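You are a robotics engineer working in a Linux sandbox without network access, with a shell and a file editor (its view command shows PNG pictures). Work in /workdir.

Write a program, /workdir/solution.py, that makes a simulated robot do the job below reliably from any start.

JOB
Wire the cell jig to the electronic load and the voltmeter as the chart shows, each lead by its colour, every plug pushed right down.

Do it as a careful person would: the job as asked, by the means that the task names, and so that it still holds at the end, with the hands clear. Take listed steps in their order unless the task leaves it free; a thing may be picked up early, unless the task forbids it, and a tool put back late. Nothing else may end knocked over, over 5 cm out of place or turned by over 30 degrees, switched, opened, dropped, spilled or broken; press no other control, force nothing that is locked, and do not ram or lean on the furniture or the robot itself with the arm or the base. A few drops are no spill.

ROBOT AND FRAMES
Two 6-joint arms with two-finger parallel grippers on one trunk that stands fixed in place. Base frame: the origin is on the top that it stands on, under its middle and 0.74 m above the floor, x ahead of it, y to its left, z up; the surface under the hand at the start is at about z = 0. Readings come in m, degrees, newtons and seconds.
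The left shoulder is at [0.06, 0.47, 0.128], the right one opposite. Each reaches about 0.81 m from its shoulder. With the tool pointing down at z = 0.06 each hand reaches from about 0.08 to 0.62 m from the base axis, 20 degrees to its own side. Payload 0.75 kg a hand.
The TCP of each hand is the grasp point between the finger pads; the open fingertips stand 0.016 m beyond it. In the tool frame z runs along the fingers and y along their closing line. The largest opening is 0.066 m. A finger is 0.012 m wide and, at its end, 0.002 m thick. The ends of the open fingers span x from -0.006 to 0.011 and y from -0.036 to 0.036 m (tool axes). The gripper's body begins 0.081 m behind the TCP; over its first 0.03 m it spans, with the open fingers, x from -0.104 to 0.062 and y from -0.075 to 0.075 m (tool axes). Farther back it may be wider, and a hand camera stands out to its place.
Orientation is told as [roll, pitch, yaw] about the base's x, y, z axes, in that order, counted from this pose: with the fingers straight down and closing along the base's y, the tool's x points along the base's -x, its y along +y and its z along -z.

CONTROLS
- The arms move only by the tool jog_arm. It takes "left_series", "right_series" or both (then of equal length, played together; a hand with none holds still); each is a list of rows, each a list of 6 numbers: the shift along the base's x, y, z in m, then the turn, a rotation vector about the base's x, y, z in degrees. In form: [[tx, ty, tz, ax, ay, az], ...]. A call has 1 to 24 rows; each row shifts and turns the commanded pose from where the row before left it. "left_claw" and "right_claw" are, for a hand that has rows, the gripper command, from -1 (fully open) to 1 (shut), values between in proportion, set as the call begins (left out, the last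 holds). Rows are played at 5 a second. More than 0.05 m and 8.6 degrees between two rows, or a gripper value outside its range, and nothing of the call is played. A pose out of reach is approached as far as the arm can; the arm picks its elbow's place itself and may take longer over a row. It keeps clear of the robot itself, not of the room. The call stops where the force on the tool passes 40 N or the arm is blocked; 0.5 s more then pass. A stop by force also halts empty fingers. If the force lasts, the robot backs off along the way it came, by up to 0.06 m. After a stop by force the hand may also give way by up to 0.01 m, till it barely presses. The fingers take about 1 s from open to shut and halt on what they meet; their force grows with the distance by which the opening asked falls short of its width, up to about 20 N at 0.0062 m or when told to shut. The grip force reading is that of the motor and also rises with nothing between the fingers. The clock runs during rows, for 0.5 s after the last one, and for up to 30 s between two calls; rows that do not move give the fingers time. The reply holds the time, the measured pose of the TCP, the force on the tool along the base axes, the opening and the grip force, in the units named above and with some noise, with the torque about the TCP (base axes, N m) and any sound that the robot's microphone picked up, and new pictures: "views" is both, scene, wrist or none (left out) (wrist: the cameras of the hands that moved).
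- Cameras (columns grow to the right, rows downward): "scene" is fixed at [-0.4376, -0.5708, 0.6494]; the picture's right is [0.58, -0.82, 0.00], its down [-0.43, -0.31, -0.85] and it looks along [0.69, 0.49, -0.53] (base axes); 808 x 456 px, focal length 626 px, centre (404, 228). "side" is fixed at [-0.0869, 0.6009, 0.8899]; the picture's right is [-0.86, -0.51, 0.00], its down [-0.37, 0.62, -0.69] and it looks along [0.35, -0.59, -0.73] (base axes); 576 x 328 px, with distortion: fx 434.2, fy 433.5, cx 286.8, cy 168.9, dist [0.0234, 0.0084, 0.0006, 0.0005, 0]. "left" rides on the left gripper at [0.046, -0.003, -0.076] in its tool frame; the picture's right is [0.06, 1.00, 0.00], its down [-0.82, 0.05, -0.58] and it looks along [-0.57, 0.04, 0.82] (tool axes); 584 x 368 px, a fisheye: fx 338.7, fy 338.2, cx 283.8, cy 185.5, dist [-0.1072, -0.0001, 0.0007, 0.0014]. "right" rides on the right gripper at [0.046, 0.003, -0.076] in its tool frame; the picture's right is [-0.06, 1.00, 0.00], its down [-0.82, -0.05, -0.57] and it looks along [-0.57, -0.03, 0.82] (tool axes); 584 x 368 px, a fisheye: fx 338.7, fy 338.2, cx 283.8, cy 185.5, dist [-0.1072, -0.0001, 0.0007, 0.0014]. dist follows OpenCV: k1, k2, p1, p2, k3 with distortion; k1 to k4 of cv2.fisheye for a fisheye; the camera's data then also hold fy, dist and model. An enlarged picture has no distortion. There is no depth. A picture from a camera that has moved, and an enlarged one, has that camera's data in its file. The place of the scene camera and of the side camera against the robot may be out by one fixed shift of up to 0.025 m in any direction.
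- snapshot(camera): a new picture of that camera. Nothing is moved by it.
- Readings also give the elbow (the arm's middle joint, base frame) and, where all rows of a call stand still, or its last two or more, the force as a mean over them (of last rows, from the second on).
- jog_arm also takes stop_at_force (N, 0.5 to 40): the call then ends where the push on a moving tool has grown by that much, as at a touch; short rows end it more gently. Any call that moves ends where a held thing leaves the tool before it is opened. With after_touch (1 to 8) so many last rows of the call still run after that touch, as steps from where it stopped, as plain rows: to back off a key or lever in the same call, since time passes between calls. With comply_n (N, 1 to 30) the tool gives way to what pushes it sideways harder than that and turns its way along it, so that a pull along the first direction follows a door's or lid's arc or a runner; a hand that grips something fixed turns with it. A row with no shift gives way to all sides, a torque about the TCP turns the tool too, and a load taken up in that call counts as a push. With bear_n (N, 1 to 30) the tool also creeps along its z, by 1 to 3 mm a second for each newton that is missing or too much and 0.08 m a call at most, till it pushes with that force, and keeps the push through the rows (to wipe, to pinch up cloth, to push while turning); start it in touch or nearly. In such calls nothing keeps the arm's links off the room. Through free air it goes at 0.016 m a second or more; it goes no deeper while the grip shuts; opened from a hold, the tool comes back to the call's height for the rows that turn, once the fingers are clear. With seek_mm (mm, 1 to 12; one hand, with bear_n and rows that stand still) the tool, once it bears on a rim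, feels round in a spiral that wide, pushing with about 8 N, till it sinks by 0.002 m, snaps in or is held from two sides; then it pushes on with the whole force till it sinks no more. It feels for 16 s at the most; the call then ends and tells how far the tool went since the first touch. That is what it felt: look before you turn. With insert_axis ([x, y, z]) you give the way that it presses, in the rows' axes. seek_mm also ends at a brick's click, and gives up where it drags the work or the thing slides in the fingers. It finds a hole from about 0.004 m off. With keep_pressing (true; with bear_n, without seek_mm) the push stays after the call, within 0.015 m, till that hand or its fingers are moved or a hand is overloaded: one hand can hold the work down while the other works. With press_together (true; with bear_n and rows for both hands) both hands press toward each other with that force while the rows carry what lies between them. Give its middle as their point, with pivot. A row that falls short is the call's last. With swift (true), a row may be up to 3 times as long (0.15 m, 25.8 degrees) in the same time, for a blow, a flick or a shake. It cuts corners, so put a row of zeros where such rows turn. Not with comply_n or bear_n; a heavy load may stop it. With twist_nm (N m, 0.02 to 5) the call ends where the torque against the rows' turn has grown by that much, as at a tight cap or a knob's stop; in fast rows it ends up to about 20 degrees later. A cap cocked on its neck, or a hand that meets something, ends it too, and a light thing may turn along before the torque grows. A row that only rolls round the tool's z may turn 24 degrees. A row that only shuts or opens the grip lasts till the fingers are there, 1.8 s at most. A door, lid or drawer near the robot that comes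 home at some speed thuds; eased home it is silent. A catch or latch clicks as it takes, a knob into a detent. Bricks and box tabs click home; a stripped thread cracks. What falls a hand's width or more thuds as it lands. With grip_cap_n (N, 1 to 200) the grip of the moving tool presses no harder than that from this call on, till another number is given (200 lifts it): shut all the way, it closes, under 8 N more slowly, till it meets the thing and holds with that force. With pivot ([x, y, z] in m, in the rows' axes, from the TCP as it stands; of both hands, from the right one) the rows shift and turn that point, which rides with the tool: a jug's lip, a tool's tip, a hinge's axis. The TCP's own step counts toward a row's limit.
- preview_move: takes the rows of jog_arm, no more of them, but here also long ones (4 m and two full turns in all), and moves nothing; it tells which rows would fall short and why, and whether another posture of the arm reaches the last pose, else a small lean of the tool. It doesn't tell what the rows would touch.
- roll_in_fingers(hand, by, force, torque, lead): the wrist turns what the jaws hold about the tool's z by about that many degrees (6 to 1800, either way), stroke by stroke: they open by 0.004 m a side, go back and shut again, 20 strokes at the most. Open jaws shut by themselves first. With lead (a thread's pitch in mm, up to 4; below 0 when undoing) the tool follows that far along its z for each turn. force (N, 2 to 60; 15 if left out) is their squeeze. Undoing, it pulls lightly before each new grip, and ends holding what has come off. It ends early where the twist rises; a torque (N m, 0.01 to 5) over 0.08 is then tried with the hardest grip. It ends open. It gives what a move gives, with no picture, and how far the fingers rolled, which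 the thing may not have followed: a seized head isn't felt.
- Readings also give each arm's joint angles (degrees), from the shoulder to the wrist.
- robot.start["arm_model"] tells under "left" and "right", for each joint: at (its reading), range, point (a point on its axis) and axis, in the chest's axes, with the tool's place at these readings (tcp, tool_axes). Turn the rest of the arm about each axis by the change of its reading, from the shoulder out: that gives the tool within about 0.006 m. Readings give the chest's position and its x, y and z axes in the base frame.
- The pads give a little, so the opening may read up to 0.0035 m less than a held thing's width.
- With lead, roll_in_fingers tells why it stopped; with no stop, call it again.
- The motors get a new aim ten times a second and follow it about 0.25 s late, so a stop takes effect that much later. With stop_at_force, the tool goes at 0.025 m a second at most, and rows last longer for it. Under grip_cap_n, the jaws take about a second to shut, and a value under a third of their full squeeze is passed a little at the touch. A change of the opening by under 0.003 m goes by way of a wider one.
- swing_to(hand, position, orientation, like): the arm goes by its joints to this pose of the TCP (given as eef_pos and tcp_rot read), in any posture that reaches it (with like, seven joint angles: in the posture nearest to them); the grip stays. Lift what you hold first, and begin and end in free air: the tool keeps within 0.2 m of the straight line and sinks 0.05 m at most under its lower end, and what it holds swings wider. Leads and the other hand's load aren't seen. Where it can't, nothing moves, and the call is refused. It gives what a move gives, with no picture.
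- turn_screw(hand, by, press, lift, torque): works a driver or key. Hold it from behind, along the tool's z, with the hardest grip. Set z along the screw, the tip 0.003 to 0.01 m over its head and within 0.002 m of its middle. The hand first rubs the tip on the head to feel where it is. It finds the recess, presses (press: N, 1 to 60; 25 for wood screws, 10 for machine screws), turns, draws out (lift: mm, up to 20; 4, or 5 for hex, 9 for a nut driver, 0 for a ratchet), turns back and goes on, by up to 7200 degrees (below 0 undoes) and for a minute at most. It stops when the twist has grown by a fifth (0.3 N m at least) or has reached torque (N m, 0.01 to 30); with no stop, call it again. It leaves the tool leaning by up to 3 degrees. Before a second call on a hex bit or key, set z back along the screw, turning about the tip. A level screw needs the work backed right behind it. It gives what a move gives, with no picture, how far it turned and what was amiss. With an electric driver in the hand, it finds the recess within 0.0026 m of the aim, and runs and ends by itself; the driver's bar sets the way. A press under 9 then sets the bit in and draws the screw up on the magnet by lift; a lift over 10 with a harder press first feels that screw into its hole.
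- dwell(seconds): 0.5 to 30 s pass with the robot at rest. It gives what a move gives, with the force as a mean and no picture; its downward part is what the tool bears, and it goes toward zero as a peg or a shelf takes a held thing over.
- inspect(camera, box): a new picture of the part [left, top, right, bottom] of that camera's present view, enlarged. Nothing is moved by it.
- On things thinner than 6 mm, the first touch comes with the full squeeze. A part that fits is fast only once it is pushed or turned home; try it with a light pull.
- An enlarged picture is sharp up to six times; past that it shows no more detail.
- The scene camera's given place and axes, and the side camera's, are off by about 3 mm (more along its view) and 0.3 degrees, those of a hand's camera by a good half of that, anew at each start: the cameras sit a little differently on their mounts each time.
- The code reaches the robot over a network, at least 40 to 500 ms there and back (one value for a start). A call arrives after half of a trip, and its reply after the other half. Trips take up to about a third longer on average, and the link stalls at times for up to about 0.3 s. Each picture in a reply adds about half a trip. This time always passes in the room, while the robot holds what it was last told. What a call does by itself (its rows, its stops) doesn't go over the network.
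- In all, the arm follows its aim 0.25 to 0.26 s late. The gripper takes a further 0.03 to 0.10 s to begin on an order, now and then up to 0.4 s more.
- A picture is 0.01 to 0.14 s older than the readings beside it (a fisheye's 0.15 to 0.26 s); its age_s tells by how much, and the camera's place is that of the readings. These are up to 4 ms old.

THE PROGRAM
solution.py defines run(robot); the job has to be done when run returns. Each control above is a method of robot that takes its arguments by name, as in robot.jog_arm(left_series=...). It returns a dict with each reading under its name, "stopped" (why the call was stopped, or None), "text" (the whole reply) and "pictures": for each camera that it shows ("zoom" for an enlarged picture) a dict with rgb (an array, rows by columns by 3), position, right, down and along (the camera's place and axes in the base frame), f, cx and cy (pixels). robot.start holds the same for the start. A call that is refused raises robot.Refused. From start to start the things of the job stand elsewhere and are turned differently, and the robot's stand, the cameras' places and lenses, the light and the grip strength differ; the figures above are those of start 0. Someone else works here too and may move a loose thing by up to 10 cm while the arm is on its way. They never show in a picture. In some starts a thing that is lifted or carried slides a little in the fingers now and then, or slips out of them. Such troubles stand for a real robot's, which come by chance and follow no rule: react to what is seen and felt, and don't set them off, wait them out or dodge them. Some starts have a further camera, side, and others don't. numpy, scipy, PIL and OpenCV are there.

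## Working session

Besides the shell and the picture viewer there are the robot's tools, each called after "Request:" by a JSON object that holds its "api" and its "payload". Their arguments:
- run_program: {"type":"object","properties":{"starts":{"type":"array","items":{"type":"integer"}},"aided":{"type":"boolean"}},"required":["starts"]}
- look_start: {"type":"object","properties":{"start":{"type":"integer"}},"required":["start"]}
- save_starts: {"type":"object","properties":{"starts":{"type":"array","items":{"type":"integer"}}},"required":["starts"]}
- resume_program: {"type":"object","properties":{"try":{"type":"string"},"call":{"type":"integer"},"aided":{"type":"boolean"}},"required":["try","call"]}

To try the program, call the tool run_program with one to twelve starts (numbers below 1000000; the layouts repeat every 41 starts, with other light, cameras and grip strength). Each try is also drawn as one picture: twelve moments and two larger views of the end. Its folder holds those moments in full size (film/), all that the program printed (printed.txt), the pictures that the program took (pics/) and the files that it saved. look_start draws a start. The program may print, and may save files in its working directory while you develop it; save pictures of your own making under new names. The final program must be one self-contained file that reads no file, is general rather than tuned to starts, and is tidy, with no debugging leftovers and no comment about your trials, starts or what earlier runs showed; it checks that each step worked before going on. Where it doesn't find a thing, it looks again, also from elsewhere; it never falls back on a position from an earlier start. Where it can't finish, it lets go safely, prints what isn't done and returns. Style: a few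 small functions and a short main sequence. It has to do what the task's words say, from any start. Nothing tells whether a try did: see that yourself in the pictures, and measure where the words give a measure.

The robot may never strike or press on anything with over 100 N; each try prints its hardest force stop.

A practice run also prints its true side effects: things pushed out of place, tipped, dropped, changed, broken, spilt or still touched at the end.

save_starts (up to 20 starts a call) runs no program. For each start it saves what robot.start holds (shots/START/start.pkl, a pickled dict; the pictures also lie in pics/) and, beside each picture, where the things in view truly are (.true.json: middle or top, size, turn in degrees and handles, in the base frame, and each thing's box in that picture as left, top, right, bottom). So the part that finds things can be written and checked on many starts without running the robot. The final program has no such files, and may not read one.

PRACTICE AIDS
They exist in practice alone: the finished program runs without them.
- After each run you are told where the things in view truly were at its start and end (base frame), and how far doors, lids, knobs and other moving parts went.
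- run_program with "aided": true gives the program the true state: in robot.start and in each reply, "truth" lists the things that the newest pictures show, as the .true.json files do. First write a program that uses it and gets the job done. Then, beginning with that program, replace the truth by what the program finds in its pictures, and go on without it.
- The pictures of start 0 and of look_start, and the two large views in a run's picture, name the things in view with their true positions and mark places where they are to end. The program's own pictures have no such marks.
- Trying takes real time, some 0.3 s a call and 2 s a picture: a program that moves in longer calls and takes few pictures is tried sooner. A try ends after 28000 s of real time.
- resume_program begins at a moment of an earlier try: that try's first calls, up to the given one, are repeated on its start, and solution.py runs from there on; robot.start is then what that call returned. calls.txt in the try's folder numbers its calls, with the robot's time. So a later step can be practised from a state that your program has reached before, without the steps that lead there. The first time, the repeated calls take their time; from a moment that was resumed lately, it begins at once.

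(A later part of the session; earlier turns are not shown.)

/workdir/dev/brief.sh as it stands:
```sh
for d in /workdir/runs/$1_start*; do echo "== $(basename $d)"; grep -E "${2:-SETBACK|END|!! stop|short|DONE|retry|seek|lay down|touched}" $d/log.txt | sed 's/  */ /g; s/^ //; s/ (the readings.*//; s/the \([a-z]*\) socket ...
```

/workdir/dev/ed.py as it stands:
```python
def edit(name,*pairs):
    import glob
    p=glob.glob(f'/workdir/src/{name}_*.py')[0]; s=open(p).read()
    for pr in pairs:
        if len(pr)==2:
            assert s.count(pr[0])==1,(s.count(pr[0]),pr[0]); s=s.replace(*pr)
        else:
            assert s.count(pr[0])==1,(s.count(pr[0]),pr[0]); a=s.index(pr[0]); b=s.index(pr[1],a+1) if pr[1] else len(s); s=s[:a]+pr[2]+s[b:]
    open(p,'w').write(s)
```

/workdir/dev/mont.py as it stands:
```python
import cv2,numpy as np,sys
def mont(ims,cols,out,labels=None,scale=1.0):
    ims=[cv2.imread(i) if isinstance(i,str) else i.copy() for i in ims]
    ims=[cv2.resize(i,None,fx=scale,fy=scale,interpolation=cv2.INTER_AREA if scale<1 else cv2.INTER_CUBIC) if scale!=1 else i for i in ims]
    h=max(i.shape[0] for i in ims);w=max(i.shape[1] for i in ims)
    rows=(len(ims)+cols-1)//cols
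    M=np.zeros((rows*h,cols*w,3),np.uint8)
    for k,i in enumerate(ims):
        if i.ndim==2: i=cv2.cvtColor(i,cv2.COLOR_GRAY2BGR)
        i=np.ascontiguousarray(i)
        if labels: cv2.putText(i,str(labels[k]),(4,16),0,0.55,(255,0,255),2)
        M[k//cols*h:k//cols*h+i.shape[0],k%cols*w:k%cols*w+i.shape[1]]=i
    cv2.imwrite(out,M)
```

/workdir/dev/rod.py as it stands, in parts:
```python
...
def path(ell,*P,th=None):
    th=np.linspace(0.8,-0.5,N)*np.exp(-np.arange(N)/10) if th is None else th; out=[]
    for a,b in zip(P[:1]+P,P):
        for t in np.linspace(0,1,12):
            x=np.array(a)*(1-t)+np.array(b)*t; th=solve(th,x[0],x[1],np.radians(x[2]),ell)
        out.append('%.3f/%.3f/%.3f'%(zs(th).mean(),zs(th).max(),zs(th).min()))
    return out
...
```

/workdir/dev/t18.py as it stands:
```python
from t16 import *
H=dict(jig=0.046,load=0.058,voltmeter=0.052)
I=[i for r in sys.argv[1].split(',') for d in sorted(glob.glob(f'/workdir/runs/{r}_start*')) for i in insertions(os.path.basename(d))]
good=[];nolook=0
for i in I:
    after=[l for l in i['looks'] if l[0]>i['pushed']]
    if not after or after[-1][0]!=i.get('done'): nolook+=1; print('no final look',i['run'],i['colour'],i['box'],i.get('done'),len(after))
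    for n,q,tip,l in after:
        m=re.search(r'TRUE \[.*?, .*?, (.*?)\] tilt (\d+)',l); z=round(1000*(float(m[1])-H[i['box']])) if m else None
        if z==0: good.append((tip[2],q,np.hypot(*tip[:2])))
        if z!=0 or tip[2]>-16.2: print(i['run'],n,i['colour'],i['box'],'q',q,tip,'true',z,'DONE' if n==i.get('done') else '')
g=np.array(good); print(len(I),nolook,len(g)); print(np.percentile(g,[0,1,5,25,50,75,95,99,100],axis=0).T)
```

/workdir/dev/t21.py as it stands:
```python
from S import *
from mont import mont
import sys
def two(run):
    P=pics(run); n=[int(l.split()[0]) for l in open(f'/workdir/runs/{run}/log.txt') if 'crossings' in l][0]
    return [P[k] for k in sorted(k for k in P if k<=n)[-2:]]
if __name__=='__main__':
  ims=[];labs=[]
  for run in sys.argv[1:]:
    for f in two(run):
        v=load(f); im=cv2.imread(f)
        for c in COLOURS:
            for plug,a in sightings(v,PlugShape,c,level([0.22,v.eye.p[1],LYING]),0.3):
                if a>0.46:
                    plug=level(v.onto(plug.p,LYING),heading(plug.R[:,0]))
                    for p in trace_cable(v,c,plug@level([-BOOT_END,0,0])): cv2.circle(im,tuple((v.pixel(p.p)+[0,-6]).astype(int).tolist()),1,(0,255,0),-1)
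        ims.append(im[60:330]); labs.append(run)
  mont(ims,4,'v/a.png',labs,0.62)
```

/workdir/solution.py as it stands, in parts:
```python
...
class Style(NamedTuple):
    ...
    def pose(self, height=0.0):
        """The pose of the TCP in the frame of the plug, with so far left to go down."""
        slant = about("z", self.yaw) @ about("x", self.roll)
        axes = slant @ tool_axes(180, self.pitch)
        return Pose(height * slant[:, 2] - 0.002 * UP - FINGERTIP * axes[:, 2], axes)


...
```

Request:
{"api": "run_program", "payload": {"starts": [3076,3077,3078,3080,3081,3082,3090,3100,3101,3112,3113,3114], "aided": true}}

```text
start 3076: the program ran to its end; ended at 592 s after 438 calls; force stops 0; side effects: none; picture: runs/034_start3076/film.png
truly, at the start (base frame, m): red test lead middle [0.257, -0.024, 0.003]; red banana plug middle [0.254, 0.2, 0.007], turned -97.0 degrees; red banana plug middle [0.26, -0.247, 0.007], turned -98.0 degrees; black test lead middle [0.306, -0.119, 0.003]; black banana plug middle [0.322, 0.099, 0.011], turned -133.0 degrees; black banana plug middle [0.314, -0.34, 0.007], turned 161.0 degrees; yellow test lead middle [0.181, -0.034, 0.003]; yellow banana plug middle [0.203, 0.188, 0.007], turned -103.0 degrees; yellow banana plug middle [0.159, -0.257, 0.007], turned -104.0 degrees; blue test lead middle [0.318, -0.042, 0.004]; blue banana plug middle [0.317, 0.181, 0.007], turned -89.0 degrees; blue banana plug middle [0.328, -0.264, 0.007], turned 115.0 degrees; electronic load middle [0.44, 0.2, 0.023], turned -95.0 degrees; cell test jig middle [0.442, -0.025, 0.029], turned -90.0 degrees; bench voltmeter middle [0.428, -0.233, 0.02], turned -88.0 degrees; wiring chart middle [0.631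, -0.006, 0.133], turned -90.0 degrees
truly, at the end (base frame, m): red test lead middle [0.444, 0.134, 0.152]; red banana plug middle [0.401, 0.229, 0.058], turned -174.0 degrees; red banana plug middle [0.4, 0.041, 0.046], turned -1.0 degrees; black test lead middle [0.402, 0.028, 0.071]; black banana plug middle [0.397, 0.179, 0.058], turned -174.0 degrees; black banana plug middle [0.4, -0.091, 0.046], turned 13.0 degrees; yellow test lead middle [0.439, -0.144, 0.126]; yellow banana plug middle [0.4, -0.003, 0.046], turned 162.0 degrees; yellow banana plug middle [0.387, -0.259, 0.052], turned 0.0 degrees; blue test lead middle [0.386, -0.093, 0.063]; blue banana plug middle [0.4, -0.047, 0.046], turned -178.0 degrees; blue banana plug middle [0.385, -0.209, 0.052], turned 95.0 degrees; green terminal plug middle [0.325, 0.433, 0.019], turned -90.0 degrees; silver knob middle [0.26, 0.473, 0.014], turned 90.0 degrees; cell sensing card middle [0.383, 0.433, 0.026], turned -90.0 degrees; yellow blade fuse middle [0.325, 0.513, 0.018], turned -90.0 degrees

start 3077: the program ran to its end; ended at 533 s after 435 calls; force stops 0; side effects: none; picture: runs/034_start3077/film.png
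truly, at the start (base frame, m): red test lead middle [0.212, -0.176, 0.003]; red banana plug middle [0.215, 0.047, 0.007], turned -98.0 degrees; red banana plug middle [0.21, -0.4, 0.007], turned -99.0 degrees; black test lead middle [0.285, -0.12, 0.003]; black banana plug middle [0.285, 0.104, 0.007], turned -104.0 degrees; black banana plug middle [0.285, -0.343, 0.007], turned -105.0 degrees; yellow test lead middle [0.132, -0.089, 0.003]; yellow banana plug middle [0.167, 0.132, 0.007], turned -106.0 degrees; yellow banana plug middle [0.098, -0.31, 0.007], turned -107.0 degrees; blue test lead middle [0.243, -0.168, 0.003]; blue banana plug middle [0.246, 0.055, 0.007], turned -98.0 degrees; blue banana plug middle [0.24, -0.392, 0.007], turned -99.0 degrees; red clock module middle [0.395, 0.413, 0.016], turned 90.0 degrees; blue relay middle [0.333, 0.413, 0.024], turned -90.0 degrees; cell sensing card middle [0.395, 0.333, 0.026], turned 90.0 degrees; yellow blade fuse middle [0.275, 0.413, 0.018], turned -90.0 degrees
truly, at the end (base frame, m): red test lead middle [0.4, 0.007, 0.12]; red banana plug middle [0.348, 0.119, 0.058], turned -171.0 degrees; red banana plug middle [0.35, -0.059, 0.046], turned -21.0 degrees; black test lead middle [0.404, -0.062, 0.122]; black banana plug middle [0.35, 0.069, 0.058], turned 177.0 degrees; black banana plug middle [0.35, -0.191, 0.046], turned -6.0 degrees; yellow test lead middle [0.344, -0.246, 0.094]; yellow banana plug middle [0.35, -0.103, 0.046], turned 157.0 degrees; yellow banana plug middle [0.338, -0.34, 0.052], turned -16.0 degrees; blue test lead middle [0.416, -0.221, 0.109]; blue banana plug middle [0.35, -0.147, 0.046], turned 154.0 degrees; blue banana plug middle [0.349, -0.291, 0.052],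 turned -11.0 degrees; green terminal plug middle [0.275, 0.333, 0.019], turned -90.0 degrees; silver knob middle [0.21, 0.373, 0.014], turned 90.0 degrees; cell sensing card middle [0.333, 0.333, 0.026], turned -90.0 degrees; yellow blade fuse middle [0.275, 0.413, 0.018], turned -90.0 degrees

start 3078: the program ran to its end; ended at 551 s after 469 calls; force stops 0; side effects: none; picture: runs/034_start3078/film.png
truly, at the start (base frame, m): red test lead middle [0.175, 0.109, 0.003]; red banana plug middle [0.173, 0.332, 0.007], turned -97.0 degrees; red banana plug middle [0.177, -0.115, 0.007], turned -98.0 degrees; black test lead middle [0.293, 0.046, 0.003]; black banana plug middle [0.292, 0.269, 0.007], turned -97.0 degrees; black banana plug middle [0.295, -0.178, 0.007], turned -98.0 degrees; yellow test lead middle [0.157, -0.057, 0.003]; yellow banana plug middle [0.141, 0.165, 0.007], turned -93.0 degrees; yellow banana plug middle [0.173, -0.28, 0.007], turned -94.0 degrees; blue test lead middle [0.243, 0.081, 0.003]; blue banana plug middle [0.235, 0.304, 0.007], turned -95.0 degrees; blue banana plug middle [0.251, -0.143, 0.007], turned -96.0 degrees; bench voltmeter middle [0.39, -0.171, 0.02], turned -91.0 degrees; cell test jig middle [0.392, 0.025, 0.029], turned -90.0 degrees; electronic load middle [0.392, 0.226, 0.023], turned -87.0 degrees; wiring chart middle [0.577, 0.067, 0.133], turned -90.0 degrees
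truly, at the end (base frame, m): red test lead middle [0.377, 0.197, 0.092]; red banana plug middle [0.348, 0.248, 0.058], turned -179.0 degrees; red banana plug middle [0.35, 0.091, 0.046], turned 2.0 degrees; black test lead middle [0.388, 0.082, 0.146]; black banana plug middle [0.351, 0.199, 0.058], turned -175.0 degrees; black banana plug middle [0.35, -0.041, 0.046], turned -4.0 degrees; yellow test lead middle [0.339, -0.082, 0.072]; yellow banana plug middle [0.35, 0.047, 0.046], turned -180.0 degrees; yellow banana plug middle [0.348, -0.196, 0.052], turned -4.0 degrees; blue test lead middle [0.336, -0.068, 0.164]; blue banana plug middle [0.35, 0.003, 0.046], turned 160.0 degrees; blue banana plug middle [0.349, -0.146, 0.052], turned -25.0 degrees; green terminal plug middle [0.275, 0.483, 0.019], turned -90.0 degrees; cell sensing card middle [0.333, 0.483, 0.026], turned -90.0 degrees; silver knob middle [0.21, 0.523, 0.014], turned 90.0 degrees; electronic load middle [0.392, 0.226, 0.023], turned -87.0 degrees

start 3080: the program ran to its end; ended at 553 s after 422 calls; force stops 0; side effects: none; picture: runs/034_start3080/film.png
truly, at the start (base frame, m): red test lead middle [0.175, 0.17, 0.003]; red banana plug middle [0.179, 0.393, 0.007], turned -98.0 degrees; red banana plug middle [0.172, -0.053, 0.007], turned -98.0 degrees; black test lead middle [0.226, 0.068, 0.004]; black banana plug middle [0.237, 0.29, 0.007], turned -62.0 degrees; black banana plug middle [0.179, -0.15, 0.007], turned 111.0 degrees; yellow test lead middle [0.109, -0.054, 0.003]; yellow banana plug middle [0.068, 0.166, 0.007], turned -87.0 degrees; yellow banana plug middle [0.15, -0.274, 0.007], turned -88.0 degrees; blue test lead middle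 [0.227, -0.064, 0.003]; blue banana plug middle [0.197, 0.157, 0.007], turned -145.0 degrees; blue banana plug middle [0.261, -0.284, 0.007], turned -158.0 degrees; bench voltmeter middle [0.328, -0.176, 0.02], turned -89.0 degrees; cell test jig middle [0.342, 0.025, 0.029], turned -90.0 degrees; wiring chart middle [0.524, 0.025, 0.133], turned -90.0 degrees; electronic load middle [0.333, 0.247, 0.023], turned -92.0 degrees
truly, at the end (base frame, m): red test lead middle [0.337, 0.164, 0.152]; red banana plug middle [0.292, 0.274, 0.058], turned -172.0 degrees; red banana plug middle [0.3, 0.091, 0.046], turned 3.0 degrees; black test lead middle [0.341, 0.086, 0.13]; black banana plug middle [0.291, 0.224, 0.058], turned -177.0 degrees; black banana plug middle [0.3, -0.041, 0.046], turned 0.0 degrees; yellow test lead middle [0.323, -0.09, 0.094]; yellow banana plug middle [0.3, 0.047, 0.046], turned -177.0 degrees; yellow banana plug middle [0.287, -0.202, 0.052], turned 0.0 degrees; blue test lead middle [0.357, -0.083, 0.104]; blue banana plug middle [0.3, 0.003, 0.046], turned 164.0 degrees; blue banana plug middle [0.286, -0.152, 0.052], turned -11.0 degrees; cell sensing card middle [0.283, 0.483, 0.026], turned -90.0 degrees; electronic load middle [0.333, 0.247, 0.023], turned -92.0 degrees; green terminal plug middle [0.225, 0.483, 0.019], turned -90.0 degrees; bench voltmeter middle [0.328, -0.176, 0.02], turned -89.0 degrees

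start 3081: the program ran to its end; ended at 615 s after 441 calls; force stops 0; side effects: none; picture: runs/034_start3081/film.png
truly, at the start (base frame, m): red test lead middle [0.261, 0.17, 0.003]; red banana plug middle [0.284, 0.392, 0.007], turned -103.0 degrees; red banana plug middle [0.238, -0.053, 0.007], turned -103.0 degrees; black test lead middle [0.3, 0.069, 0.003]; black banana plug middle [0.259, 0.287, 0.007], turned 140.0 degrees; black banana plug middle [0.34, -0.15, 0.007], turned 143.0 degrees; yellow test lead middle [0.183, -0.051, 0.003]; yellow banana plug middle [0.224, 0.169, 0.007], turned -108.0 degrees; yellow banana plug middle [0.142, -0.271, 0.007], turned -109.0 degrees; blue test lead middle [0.301, -0.026, 0.004]; blue banana plug middle [0.337, 0.187, 0.007], turned 103.0 degrees; blue banana plug middle [0.325, -0.245, 0.007], turned -46.0 degrees; electronic load middle [0.445, 0.22, 0.023], turned -91.0 degrees; cell test jig middle [0.442, 0.025, 0.029], turned -90.0 degrees; bench voltmeter middle [0.435, -0.197, 0.02], turned -89.0 degrees; cell sensing card middle [0.383, 0.483, 0.026], turned -90.0 degrees
truly, at the end (base frame, m): red test lead middle [0.389, 0.195, 0.065]; red banana plug middle [0.404, 0.246, 0.058], turned 179.0 degrees; red banana plug middle [0.4, 0.091, 0.046], turned 0.0 degrees; black test lead middle [0.44, 0.066, 0.145]; black banana plug middle [0.403, 0.196, 0.058], turned 180.0 degrees; black banana plug middle [0.4, -0.041, 0.046], turned 19.0 degrees; yellow test lead middle [0.394, -0.073, 0.079]; yellow banana plug middle [0.4, 0.047, 0.046], turned 180.0 degrees; yellow banana plug middle [0.394, -0.222, 0.052], turned -1.0 degrees; blue test lead middle [0.442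, -0.089, 0.147]; blue banana plug middle [0.4, 0.003, 0.046], turned -180.0 degrees; blue banana plug middle [0.393, -0.172, 0.052], turned 4.0 degrees; green terminal plug middle [0.325, 0.483, 0.019], turned -90.0 degrees; silver knob middle [0.26, 0.523, 0.014], turned 90.0 degrees; cell sensing card middle [0.383, 0.483, 0.026], turned -90.0 degrees; electronic load middle [0.445, 0.22, 0.023], turned -91.0 degrees

start 3082: the program ran to its end; ended at 533 s after 411 calls; force stops 0; side effects: none; picture: runs/034_start3082/film.png
truly, at the start (base frame, m): red test lead middle [0.148, -0.065, 0.003]; red banana plug middle [0.149, 0.158, 0.007], turned -98.0 degrees; red banana plug middle [0.147, -0.289, 0.007], turned -99.0 degrees; black test lead middle [0.23, -0.081, 0.003]; black banana plug middle [0.227, 0.143, 0.007], turned -89.0 degrees; black banana plug middle [0.228, -0.305, 0.007], turned -87.0 degrees; yellow test lead middle [0.125, 0.011, 0.003]; yellow banana plug middle [0.137, 0.235, 0.007], turned -101.0 degrees; yellow banana plug middle [0.112, -0.212, 0.007], turned -102.0 degrees; blue test lead middle [0.214, -0.157, 0.003]; blue banana plug middle [0.21, 0.066, 0.007], turned -92.0 degrees; blue banana plug middle [0.219, -0.381, 0.007], turned -96.0 degrees; cell test jig middle [0.342, -0.075, 0.029], turned -90.0 degrees; electronic load middle [0.327, 0.125, 0.023], turned -86.0 degrees; bench voltmeter middle [0.338, -0.283, 0.02], turned -94.0 degrees; wiring chart middle [0.519, -0.089, 0.133], turned -90.0 degrees
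truly, at the end (base frame, m): red test lead middle [0.294, 0.058, 0.058]; red banana plug middle [0.283, 0.147, 0.058], turned -180.0 degrees; red banana plug middle [0.3, -0.007, 0.046], turned -9.0 degrees; black test lead middle [0.325, -0.02, 0.15]; black banana plug middle [0.286, 0.097, 0.058], turned -179.0 degrees; black banana plug middle [0.298, -0.139, 0.046], turned -6.0 degrees; yellow test lead middle [0.321, -0.183, 0.148]; yellow banana plug middle [0.299, -0.051, 0.046], turned 160.0 degrees; yellow banana plug middle [0.295, -0.304, 0.052], turned -9.0 degrees; blue test lead middle [0.333, -0.185, 0.157]; blue banana plug middle [0.299, -0.095, 0.046], turned 161.0 degrees; blue banana plug middle [0.298, -0.254, 0.052], turned -4.0 degrees; cell sensing card middle [0.283, 0.383, 0.026], turned -90.0 degrees; green terminal plug middle [0.225, 0.383, 0.019], turned -90.0 degrees; silver knob middle [0.16, 0.423, 0.014], turned 90.0 degrees; cell sensing card middle [0.345, 0.383, 0.026], turned 90.0 degrees

start 3090: the program ran to its end; ended at 655 s after 471 calls; force stops 0; side effects: none; picture: runs/034_start3090/film.png
truly, at the start (base frame, m): red test lead middle [0.135, 0.137, 0.003]; red banana plug middle [0.123, 0.36, 0.007], turned -89.0 degrees; red banana plug middle [0.134, -0.087, 0.007], turned -104.0 degrees; black test lead middle [0.244, 0.097, 0.003]; black banana plug middle [0.236, 0.32, 0.007], turned -95.0 degrees; black banana plug middle [0.252, -0.127, 0.007], turned -96.0 degrees; yellow test lead middle [0.078, 0.059, 0.003]; yellow banana plug middle [0.066, 0.282, 0.007], turned -94.0 degrees; yellow banana plug middle [0.089, -0.165, 0.007], turned -95.0 degrees; blue test lead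 middle [0.164, 0.043, 0.003]; blue banana plug middle [0.175, 0.266, 0.007], turned -100.0 degrees; blue banana plug middle [0.153, -0.18, 0.007], turned -100.0 degrees; cell test jig middle [0.342, 0.075, 0.029], turned -90.0 degrees; bench voltmeter middle [0.343, -0.129, 0.02], turned -92.0 degrees; wiring chart middle [0.524, 0.075, 0.133], turned -90.0 degrees; electronic load middle [0.329, 0.275, 0.023], turned -93.0 degrees
truly, at the end (base frame, m): red test lead middle [0.279, 0.24, 0.075]; red banana plug middle [0.289, 0.302, 0.058], turned -170.0 degrees; red banana plug middle [0.3, 0.141, 0.046], turned 22.0 degrees; black test lead middle [0.321, 0.126, 0.077]; black banana plug middle [0.286, 0.252, 0.058], turned 179.0 degrees; black banana plug middle [0.3, 0.009, 0.046], turned -8.0 degrees; yellow test lead middle [0.342, -0.036, 0.135]; yellow banana plug middle [0.3, 0.097, 0.046], turned 179.0 degrees; yellow banana plug middle [0.3, -0.153, 0.052], turned 2.0 degrees; blue test lead middle [0.357, -0.032, 0.14]; blue banana plug middle [0.3, 0.053, 0.046], turned 174.0 degrees; blue banana plug middle [0.302, -0.103, 0.052], turned -3.0 degrees; electronic load middle [0.329, 0.275, 0.023], turned -93.0 degrees; cell sensing card middle [0.283, 0.533, 0.026], turned -90.0 degrees; green terminal plug middle [0.225, 0.533, 0.019], turned -90.0 degrees; cell sensing card middle [0.345, 0.533, 0.026], turned 90.0 degrees

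start 3100: the program ran to its end; ended at 577 s after 410 calls; force stops 0; side effects: none; picture: runs/034_start3100/film.png
truly, at the start (base frame, m): red test lead middle [0.194, 0.15, 0.003]; red banana plug middle [0.249, 0.367, 0.007], turned -98.0 degrees; red banana plug middle [0.133, -0.065, 0.007], turned -105.0 degrees; black test lead middle [0.286, 0.061, 0.003]; black banana plug middle [0.28, 0.284, 0.007], turned -96.0 degrees; black banana plug middle [0.293, -0.163, 0.007], turned -97.0 degrees; yellow test lead middle [0.141, -0.018, 0.003]; yellow banana plug middle [0.135, 0.205, 0.007], turned -111.0 degrees; yellow banana plug middle [0.14, -0.241, 0.007], turned -110.0 degrees; blue test lead middle [0.206, 0.063, 0.003]; blue banana plug middle [0.22, 0.286, 0.007], turned -99.0 degrees; blue banana plug middle [0.192, -0.16, 0.007], turned -101.0 degrees; cell test jig middle [0.392, 0.075, 0.029], turned -90.0 degrees; bench voltmeter middle [0.386, -0.129, 0.02], turned -90.0 degrees; wiring chart middle [0.574, 0.079, 0.133], turned -91.0 degrees; electronic load middle [0.389, 0.29, 0.023], turned -88.0 degrees
truly, at the end (base frame, m): red test lead middle [0.391, 0.203, 0.144]; red banana plug middle [0.347, 0.314, 0.058], turned -171.0 degrees; red banana plug middle [0.348, 0.14, 0.046], turned 12.0 degrees; black test lead middle [0.386, 0.148, 0.141]; black banana plug middle [0.348, 0.264, 0.058], turned -176.0 degrees; black banana plug middle [0.35, 0.008, 0.046], turned -2.0 degrees; yellow test lead middle [0.38, -0.041, 0.141]; yellow banana plug middle [0.349, 0.096, 0.046], turned -176.0 degrees; yellow banana plug middle [0.344, -0.154, 0.052], turned -3.0 degrees; blue test lead middle [0.392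, -0.039, 0.15]; blue banana plug middle [0.349, 0.052, 0.046], turned 165.0 degrees; blue banana plug middle [0.344, -0.104, 0.052], turned -8.0 degrees; electronic load middle [0.389, 0.29, 0.023], turned -88.0 degrees; green terminal plug middle [0.275, 0.533, 0.019], turned -90.0 degrees; cell sensing card middle [0.333, 0.533, 0.026], turned -90.0 degrees; silver knob middle [0.21, 0.573, 0.014], turned 90.0 degrees

start 3101: the program ran to its end; ended at 598 s after 404 calls; force stops 0; side effects: none; picture: runs/034_start3101/film.png
truly, at the start (base frame, m): red test lead middle [0.308, 0.015, 0.003]; red banana plug middle [0.345, 0.234, 0.007], turned -86.0 degrees; red banana plug middle [0.257, -0.2, 0.007], turned -2.0 degrees; black test lead middle [0.334, -0.07, 0.003]; black banana plug middle [0.327, 0.153, 0.007], turned 81.0 degrees; black banana plug middle [0.335, -0.294, 0.007], turned -94.0 degrees; yellow test lead middle [0.201, -0.107, 0.003]; yellow banana plug middle [0.151, 0.111, 0.007], turned -85.0 degrees; yellow banana plug middle [0.25, -0.325, 0.007], turned -86.0 degrees; blue test lead middle [0.296, 0.023, 0.004]; blue banana plug middle [0.291, 0.243, 0.007], turned 160.0 degrees; blue banana plug middle [0.295, -0.198, 0.007], turned -51.0 degrees; bench voltmeter middle [0.435, -0.264, 0.02], turned -93.0 degrees; cell test jig middle [0.442, -0.075, 0.029], turned -90.0 degrees; electronic load middle [0.441, 0.152, 0.023], turned -92.0 degrees; wiring chart middle [0.627, -0.003, 0.133], turned -91.0 degrees
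truly, at the end (base frame, m): red test lead middle [0.451, 0.058, 0.127]; red banana plug middle [0.4, 0.179, 0.058], turned 175.0 degrees; red banana plug middle [0.4, -0.009, 0.046], turned -19.0 degrees; black test lead middle [0.439, -0.002, 0.135]; black banana plug middle [0.399, 0.129, 0.058], turned 180.0 degrees; black banana plug middle [0.4, -0.141, 0.046], turned 3.0 degrees; yellow test lead middle [0.386, -0.162, 0.061]; yellow banana plug middle [0.4, -0.053, 0.046], turned 161.0 degrees; yellow banana plug middle [0.392, -0.286, 0.052], turned -1.0 degrees; blue test lead middle [0.441, -0.163, 0.082]; blue banana plug middle [0.4, -0.097, 0.046], turned 156.0 degrees; blue banana plug middle [0.395, -0.236, 0.052], turned 3.0 degrees; silver knob middle [0.26, 0.423, 0.014], turned 90.0 degrees; green terminal plug middle [0.325, 0.383, 0.019], turned -90.0 degrees; cell sensing card middle [0.383, 0.383, 0.026], turned -90.0 degrees; yellow blade fuse middle [0.325, 0.463, 0.018], turned -90.0 degrees

start 3112: the program ran to its end; ended at 503 s after 401 calls; force stops 0; side effects: none; picture: runs/034_start3112/film.png
truly, at the start (base frame, m): red test lead middle [0.175, 0.118, 0.003]; red banana plug middle [0.188, 0.341, 0.007], turned -101.0 degrees; red banana plug middle [0.161, -0.105, 0.007], turned -102.0 degrees; black test lead middle [0.237, 0.029, 0.003]; black banana plug middle [0.229, 0.252, 0.007], turned -95.0 degrees; black banana plug middle [0.246, -0.194, 0.007], turned -96.0 degrees; yellow test lead middle [0.07, 0.019, 0.003]; yellow banana plug middle [0.064, 0.242, 0.007], turned -96.0 degrees; yellow banana plug middle [0.077, -0.204, 0.007], turned -97.0 degrees; blue test lead middle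 [0.216, -0.061, 0.003]; blue banana plug middle [0.186, 0.161, 0.007], turned -90.0 degrees; blue banana plug middle [0.245, -0.282, 0.007], turned -91.0 degrees; bench voltmeter middle [0.344, -0.188, 0.02], turned -91.0 degrees; cell test jig middle [0.342, 0.025, 0.029], turned -90.0 degrees; wiring chart middle [0.523, 0.032, 0.133], turned -90.0 degrees; electronic load middle [0.325, 0.252, 0.023], turned -90.0 degrees
truly, at the end (base frame, m): red test lead middle [0.336, 0.162, 0.135]; red banana plug middle [0.283, 0.277, 0.058], turned -168.0 degrees; red banana plug middle [0.3, 0.091, 0.046], turned 3.0 degrees; black test lead middle [0.332, 0.096, 0.138]; black banana plug middle [0.283, 0.227, 0.058], turned -179.0 degrees; black banana plug middle [0.3, -0.041, 0.046], turned 2.0 degrees; yellow test lead middle [0.328, -0.091, 0.143]; yellow banana plug middle [0.3, 0.047, 0.046], turned -179.0 degrees; yellow banana plug middle [0.301, -0.212, 0.052], turned 0.0 degrees; blue test lead middle [0.307, -0.061, 0.089]; blue banana plug middle [0.3, 0.003, 0.046], turned 171.0 degrees; blue banana plug middle [0.302, -0.162, 0.052], turned 90.0 degrees; electronic load middle [0.325, 0.252, 0.023], turned -90.0 degrees; cell sensing card middle [0.283, 0.483, 0.026], turned -90.0 degrees; green terminal plug middle [0.225, 0.483, 0.019], turned -90.0 degrees; bench voltmeter middle [0.344, -0.188, 0.02], turned -91.0 degrees

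start 3113: the program ran to its end; ended at 741 s after 523 calls; force stops 0; side effects: none; picture: runs/034_start3113/film.png
truly, at the start (base frame, m): red test lead middle [0.193, -0.051, 0.003]; red banana plug middle [0.166, 0.17, 0.007], turned -81.0 degrees; red banana plug middle [0.23, -0.272, 0.007], turned -135.0 degrees; black test lead middle [0.283, -0.142, 0.003]; black banana plug middle [0.284, 0.082, 0.007], turned -98.0 degrees; black banana plug middle [0.282, -0.365, 0.007], turned -99.0 degrees; yellow test lead middle [0.165, -0.05, 0.004]; yellow banana plug middle [0.218, 0.165, 0.007], turned -9.0 degrees; yellow banana plug middle [0.142, -0.269, 0.007], turned 175.0 degrees; blue test lead middle [0.216, -0.198, 0.003]; blue banana plug middle [0.236, 0.025, 0.007], turned -119.0 degrees; blue banana plug middle [0.197, -0.42, 0.007], turned -127.0 degrees; red clock module middle [0.395, 0.413, 0.016], turned 90.0 degrees; blue relay middle [0.333, 0.413, 0.024], turned -90.0 degrees; cell sensing card middle [0.395, 0.333, 0.026], turned 90.0 degrees; yellow blade fuse middle [0.275, 0.413, 0.018], turned -90.0 degrees
truly, at the end (base frame, m): red test lead middle [0.329, 0.04, 0.054]; red banana plug middle [0.339, 0.122, 0.058], turned 175.0 degrees; red banana plug middle [0.35, -0.059, 0.046], turned -16.0 degrees; black test lead middle [0.382, -0.049, 0.133]; black banana plug middle [0.337, 0.072, 0.058], turned -91.0 degrees; black banana plug middle [0.35, -0.191, 0.046], turned -12.0 degrees; yellow test lead middle [0.359, -0.237, 0.143]; yellow banana plug middle [0.35, -0.103, 0.046], turned 173.0 degrees; yellow banana plug middle [0.337, -0.372, 0.052], turned -32.0 degrees; blue test lead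 middle [0.398, -0.248, 0.135]; blue banana plug middle [0.35, -0.147, 0.046], turned 178.0 degrees; blue banana plug middle [0.334, -0.322, 0.052], turned -17.0 degrees; green terminal plug middle [0.275, 0.333, 0.019], turned -90.0 degrees; silver knob middle [0.21, 0.373, 0.014], turned 90.0 degrees; cell sensing card middle [0.333, 0.333, 0.026], turned -90.0 degrees; yellow blade fuse middle [0.275, 0.413, 0.018], turned -90.0 degrees

start 3114: the program ran to its end; ended at 571 s after 430 calls; force stops 0; side effects: none; picture: runs/034_start3114/film.png
truly, at the start (base frame, m): red test lead middle [0.299, 0.059, 0.003]; red banana plug middle [0.346, 0.276, 0.007], turned 110.0 degrees; red banana plug middle [0.247, -0.156, 0.007], turned 82.0 degrees; black test lead middle [0.335, -0.07, 0.003]; black banana plug middle [0.335, 0.154, 0.007], turned -171.0 degrees; black banana plug middle [0.335, -0.293, 0.007], turned -105.0 degrees; yellow test lead middle [0.194, -0.124, 0.003]; yellow banana plug middle [0.222, 0.098, 0.007], turned -105.0 degrees; yellow banana plug middle [0.166, -0.345, 0.007], turned -106.0 degrees; blue test lead middle [0.292, -0.052, 0.004]; blue banana plug middle [0.285, 0.167, 0.007], turned -62.0 degrees; blue banana plug middle [0.298, -0.272, 0.007], turned 178.0 degrees; electronic load middle [0.434, 0.13, 0.023], turned -94.0 degrees; cell test jig middle [0.442, -0.075, 0.029], turned -90.0 degrees; bench voltmeter middle [0.423, -0.296, 0.02], turned -89.0 degrees; wiring chart middle [0.624, -0.075, 0.133], turned -90.0 degrees
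truly, at the end (base frame, m): red test lead middle [0.448, 0.043, 0.12]; red banana plug middle [0.394, 0.158, 0.058], turned 172.0 degrees; red banana plug middle [0.4, -0.009, 0.046], turned -23.0 degrees; black test lead middle [0.449, -0.018, 0.126]; black banana plug middle [0.391, 0.108, 0.058], turned 177.0 degrees; black banana plug middle [0.4, -0.141, 0.046], turned -2.0 degrees; yellow test lead middle [0.411, -0.2, 0.142]; yellow banana plug middle [0.4, -0.053, 0.046], turned 157.0 degrees; yellow banana plug middle [0.382, -0.322, 0.052], turned -7.0 degrees; blue test lead middle [0.424, -0.195, 0.155]; blue banana plug middle [0.4, -0.097, 0.046], turned 158.0 degrees; blue banana plug middle [0.381, -0.272, 0.052], turned -17.0 degrees; silver knob middle [0.26, 0.423, 0.014], turned 90.0 degrees; green terminal plug middle [0.325, 0.383, 0.019], turned -90.0 degrees; cell sensing card middle [0.383, 0.383, 0.026], turned -90.0 degrees; yellow blade fuse middle [0.325, 0.463, 0.018], turned -90.0 degrees
```

```bash
cd /workdir && sh dev/brief.sh 034 'SETBACK|!! stop|retry|seek|lay down|crossings|touched' 130; cd dev; python t16.py 034 "True"; python t18.py 034
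```

```text
== 034_start3076
19 crossings {'black': 2}
28 retry: suppressed lost sight of the black ring
70 retry: regrip
139 crossings {'black': 2}
244 crossings {'black': 3}
404 touched [-7.4 12.4 8.8]
== 034_start3077
29 crossings {}
89 retry: suppressed lost sight of the blue ring
401 retry: suppressed lost sight of the red ring
== 034_start3078
19 crossings {}
182 retry: suppressed lost sight of the blue ring
182 retry: suppressed lost sight of the yellow ring
194 retry: suppressed the blue plug has slipped in the fingers
195 lay down at [190.0 -210.0 6.9] ypr[-127 0.0 0.0]
197 touched [-1.7 -2.1 19.9]
200 SETBACK could not line the plug up with blue voltmeter
218 lay down at [160.0 -210.0 6.9] ypr[-132 0.0 0.0]
== 034_start3080
19 crossings {'blue': 2}
121 crossings {}
236 touched [ 2.4 -3.9 14.2]
== 034_start3081
19 crossings {'black': 2}
73 retry: suppressed lost sight of the yellow ring
73 retry: suppressed lost sight of the blue ring
119 crossings {'red': 1}
132 touched [-0.4 -2.1 9.5]
223 crossings {}
301 retry: suppressed lost sight of the red ring
344 lay down at [190.0 60.0 6.9] ypr[79 0.0 0.0]
== 034_start3082
29 crossings {}
37 retry: suppressed lost sight of the yellow ring
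85 touched [-6. 12.6 14.6]
133 touched [-0.5 -2.8 9.6]
227 touched [-0.7 -0.7 11.6]
378 touched [ 1.3 -3.1 10. ]
== 034_start3090
27 crossings {}
38 retry: suppressed lost sight of the red ring
44 touched [-5.6 7.1 10.7]
311 retry: cable [198.3 313.5 7.0] (85, 0, 0) 44
329 touched [-3.2 5.3 14.7]
332 lay down at [130.0 330.0 6.9] ypr[114 0.0 0.0]
== 034_start3100
19 crossings {'red': 1}
79 retry: suppressed lost sight of the black ring
132 touched [ 0. -2.1 10.1]
219 crossings {}
== 034_start3101
19 crossings {'red': 2}
74 retry: suppressed lost sight of the black ring
== 034_start3112
19 crossings {}
34 touched [-4.9 8.8 14.3]
135 retry: suppressed lost sight of the blue ring
177 retry: suppressed lost sight of the blue ring
== 034_start3113
29 crossings {'blue': 1}
41 retry: suppressed lost sight of the blue ring
41 retry: suppressed lost sight of the yellow ring
98 retry: cable [319.0 -12.0 7.0] (85, 0, 0) 44
106 touched [ 2. -2.1 10.4]
109 lay down at [220.0 90.0 6.9] ypr[116 0.0 0.0]
162 crossings {'blue': 1}
177 touched [ 0.1 -4.2 9.8]
184 retry: suppressed the yellow plug has slipped in the fingers
185 lay down at [160.0 60.0 6.9] ypr[90 0.0 0.0]
187 touched [ 0.7 -6.7 13.6]
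190 SETBACK could not line the plug up with yellow jig
214 lay down at [100.0 30.0 6.9] ypr[118 0.0 0.0]
327 crossings {'blue': 1}
341 touched [ -4.3 -10. 9.9]
387 touched [-2.9 11.4 10.5]
== 034_start3114
19 crossings {'red': 1}
36 touched [-7.5 10.2 11.6]
85 touched [2.5 5.3 9.8]
188 touched [-4.1 -2.3 12.8]
290 touched [ 0.1 -1.6 12.8]
392 touched [-7.9 6.2 11.2]
034_start3100 266 red jig q 0.54 [-0.4, -0.3, -16.5] true 1 DONE
96 0 96
[[-17.5    -17.405  -17.3    -17.2    -17.1    -17.     -16.9    -16.875  -16.4   ]
 [  0.41     0.429    0.51     0.57     0.6      0.62     0.66     0.6605   0.67  ]
 [  0.       0.       0.1      0.3      0.4298   0.8016   1.4009   1.7213   1.9026]]
```

View /workdir/dev/v/a.png

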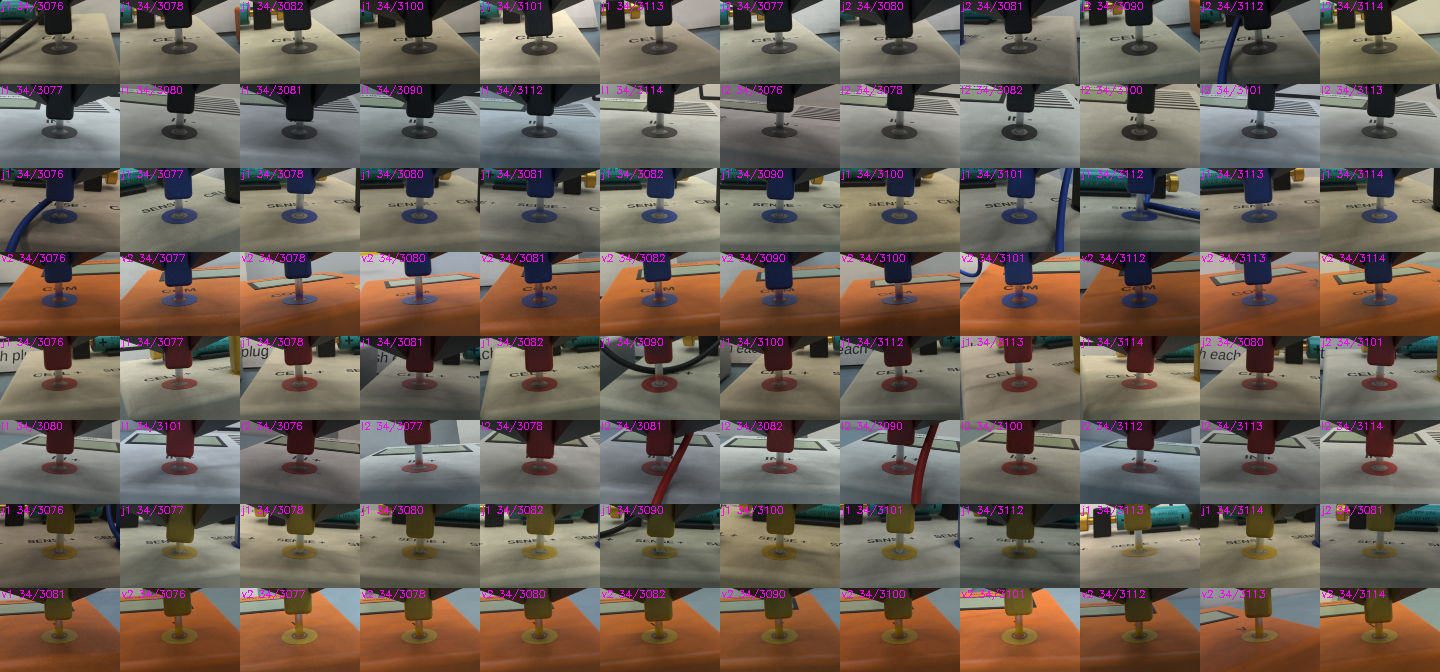

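```bash
cd /workdir/dev && sed -i "s/im\[60:330\]/im[0:300]/" t21.py && python t21.py 034_start3076 034_start3113 034_start3081 034_start3100 034_start3101 034_start3112 034_start3114 034_start3090
```

```text
(no output)
```

View /workdir/dev/v/a.png

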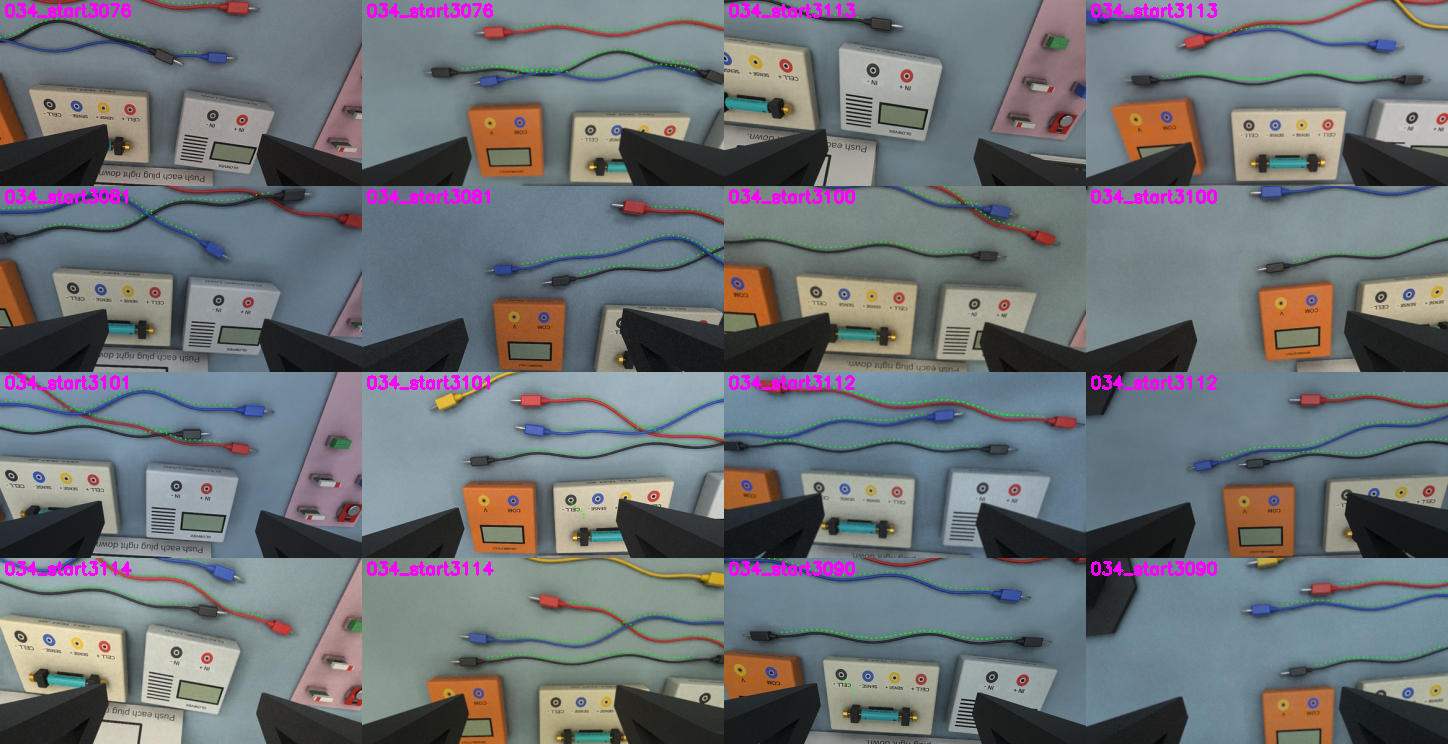

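```bash
cd /workdir && python - <<'E'
import sys; sys.path.insert(0,'dev')
from ed import edit
edit('f',('Counter(), bench.boxes[1].pose.p[0] - 0.1','Counter(), 0.55 * bench.boxes[1].pose.p[0]'))
E
cat build.py; python build.py final; wc -l solution.py; awk 'length>120{print FILENAME": "FNR": "length}' solution.py | wc -l; python -m pyflakes solution.py 2>&1 | head; awk 'length>120' solution.py; python build.py
```

```text
import glob,sys
final=len(sys.argv)>1 and sys.argv[1]=='final'
s=''.join(open(f).read() for f in sorted(glob.glob('/workdir/src/[a-y]_*.py')))
if final: s=''.join(l for l in s.splitlines(True) if not l.rstrip().endswith('#dev'))
else:
    for x in sys.argv[1:]: s+='\n\n'+open(x).read()
    s+='\n\n'+open('/workdir/src/z_dev.py').read()
open('/workdir/solution.py','w').write(s); compile(s,'solution.py','exec'); print(s.count('\n'),'lines')
1232 lines
1232 solution.py
19
python3.13: No module named pyflakes
                self.windup = (self.windup + self.angles(self.aim) - self.angles(a)).clip(-self.stiction(), self.stiction())
    inside = np.array([(x, y, 0) for x in (-11, -4, 4, 11) for y in (-4, 4)] + [(x, 0, 0) for x in (-18, -20, -22, -24)]) / 1000
    outside = np.array([(x, s * y, 0) for x, y in ((-25, 9), (-11, 12), (0, 12), (11, 12), (20, 3), (23, 2)) for s in (-1, 1)]) / 1000
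    headings, attitudes = range(0, 360, 10), [np.eye(3), about("x", 30), about("x", -30), about("y", 22), about("y", 45)]
        inside, outside = (ndimage.map_coordinates(tones, (cells[:, None] + (points @ about("z", angle).T)[:, :2] / cell).T, order=1)
    return [(Pose(grid[i, j], plane.R @ about("z", shape.headings[scores[i, j].argmax()])), best[i, j]) for i, j in peaks]
            steps = np.linalg.solve(weighted @ slopes + prior, weighted @ (moved[..., None] + gaps) + prior @ back[:, None])[..., 0]
    pose, agreement = best_fit(view, shape, colour, [last] + [guess for guess, _ in matches[:4]] + beside, slack or shape.slack)
        blocks = [Block(level([0, 0, 0]), [0, 0, 0.13], 0.05), Block(Pose(0.125 * UP, about("y", -18)), [0, 0, 0.5], 0.03)]
                 and abs(np.linalg.norm(a - b) / (left.offset - right.offset)[1] - 1) < 0.15 and abs(heading(a - b) - 90) < 35]
    gaps = [(centres[:, 2] - radii)[len(FINGER_BALLS):].min()] + [min(block.distance(centres) - radii) for block in obstacles]
    return 3 * np.sum((1 - margins / JOINT_COMFORT).clip(0) ** 2) + np.sum(((0.018 - np.array(gaps)).clip(0) / 0.01) ** 2)
                + (max(0, stretch - 0.32) / 0.03) ** 2 + (azimuth / 70) ** 2 + bench.doubts[arm, socket, round(azimuth / 30)])
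        cost = ((turn / 40) ** 2 + 4 * np.linalg.norm(spot.p - here) + ((np.linalg.norm(spot.p - anchor) - 0.29) / 0.06) ** 4
    plug, agreement = fit(view, HeldShape, colour, last, (0.7, 1, 0.03, 0.1, 0.1, 1) if settled else (0.7, 2, 3, 0.1, 5, 2))
    for pitch, slide in itertools.product(range(-40, 41, 8) if lost else (0, -8, 8), (0, -0.008, 0.008) if lost else [0]):
    cable = max((trace_cable(view, colour, place @ level([0.025, y, 0])) for y in np.linspace(-0.04, 0.04, 41)), key=len)
                tipped = upright(self.ring, self.azimuth, 0.08, 0.06) @ Pose([0, aside, 0], about("y", -nod)) @ self.grip
            self.arm.steer(plug @ self.grip.shifted([-0.003, 0, -0.002] - self.grip.to_base(FINGERTIP * UP)), step=0.004)
1314 lines
```

```bash
cd /workdir && grep -h "!!" runs/0*/log.txt | sed 's/.*!! //' | sed 's/[0-9.-]\+/N/g' | cut -c1-150 | sort | uniq -c | sort -rn | head -20; grep -l " pop" runs/*/log.txt; grep -h SETBACK runs/02[1459]*/log.txt runs/034*/log.txt | sed 's/.*SETBACK //; s/red\|blue\|black\|yellow/C/' | sort | uniq -c | sort -rn
```

```text
    753 None snap []
     35 None None ['left hand out of reach, approached as far as the arm can: row N (row N: joint N at its end (N is at the shoulder); short by N m and N degr
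     23 None None ["right hand out of reach, approached as far as the arm can: row N (row N: the arm would meet the robot's body; short by N m and N degrees)"
     21 stopped in row N (left hand): the force on the tool passed its limit at N N (the readings are from after the stop); the commanded pose is now the meas
     14 None None ["left hand out of reach, approached as far as the arm can: row N (row N: the arm would meet the robot's body; short by N m and N degrees)"]
     10 None None t: N
      9 stopped in row N (right hand): the force on the tool passed its limit at N N (the readings are from after the stop); the commanded pose is now the mea
      7 None None ['right hand out of reach, approached as far as the arm can: row N (row N: joint N at its end (N is at the shoulder); short by N m and N deg
      3 None None ['left hand out of reach, approached as far as the arm can: row N (row N: the arm is stretched; short by N m and N degrees)']
      1 stopped in row N (right hand): the held thing left the tool; the commanded pose is now the measured one thud []
      1 stopped in row N (right hand): the held thing left the tool; the commanded pose is now the measured one None []
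      1 stopped in row N (right hand): the held thing left the tool; the commanded pose is now the measured one None 
      1 stopped in row N (left hand): the held thing left the tool; the commanded pose is now the measured one None []
      1 None snap 
      1 None pop []
      1 None None ['right hand out of reach, approached as far as the arm can: row N (row N: the arm is stretched; short by N m and N degrees)']
runs/033_start2051/log.txt
     13 lost sight of the C plug
     10 the left arm did not get where it was sent
      8 no loose C plug is to be seen
      7 the right arm did not get where it was sent
      4 could not line the plug up with the C socket of the jig
      3 no grip on the C cable
      2 the fingers did not get round the C plug
      2 could not line the plug up with the C socket of the voltmeter
      1 could not line the plug up with the C socket of the load
```

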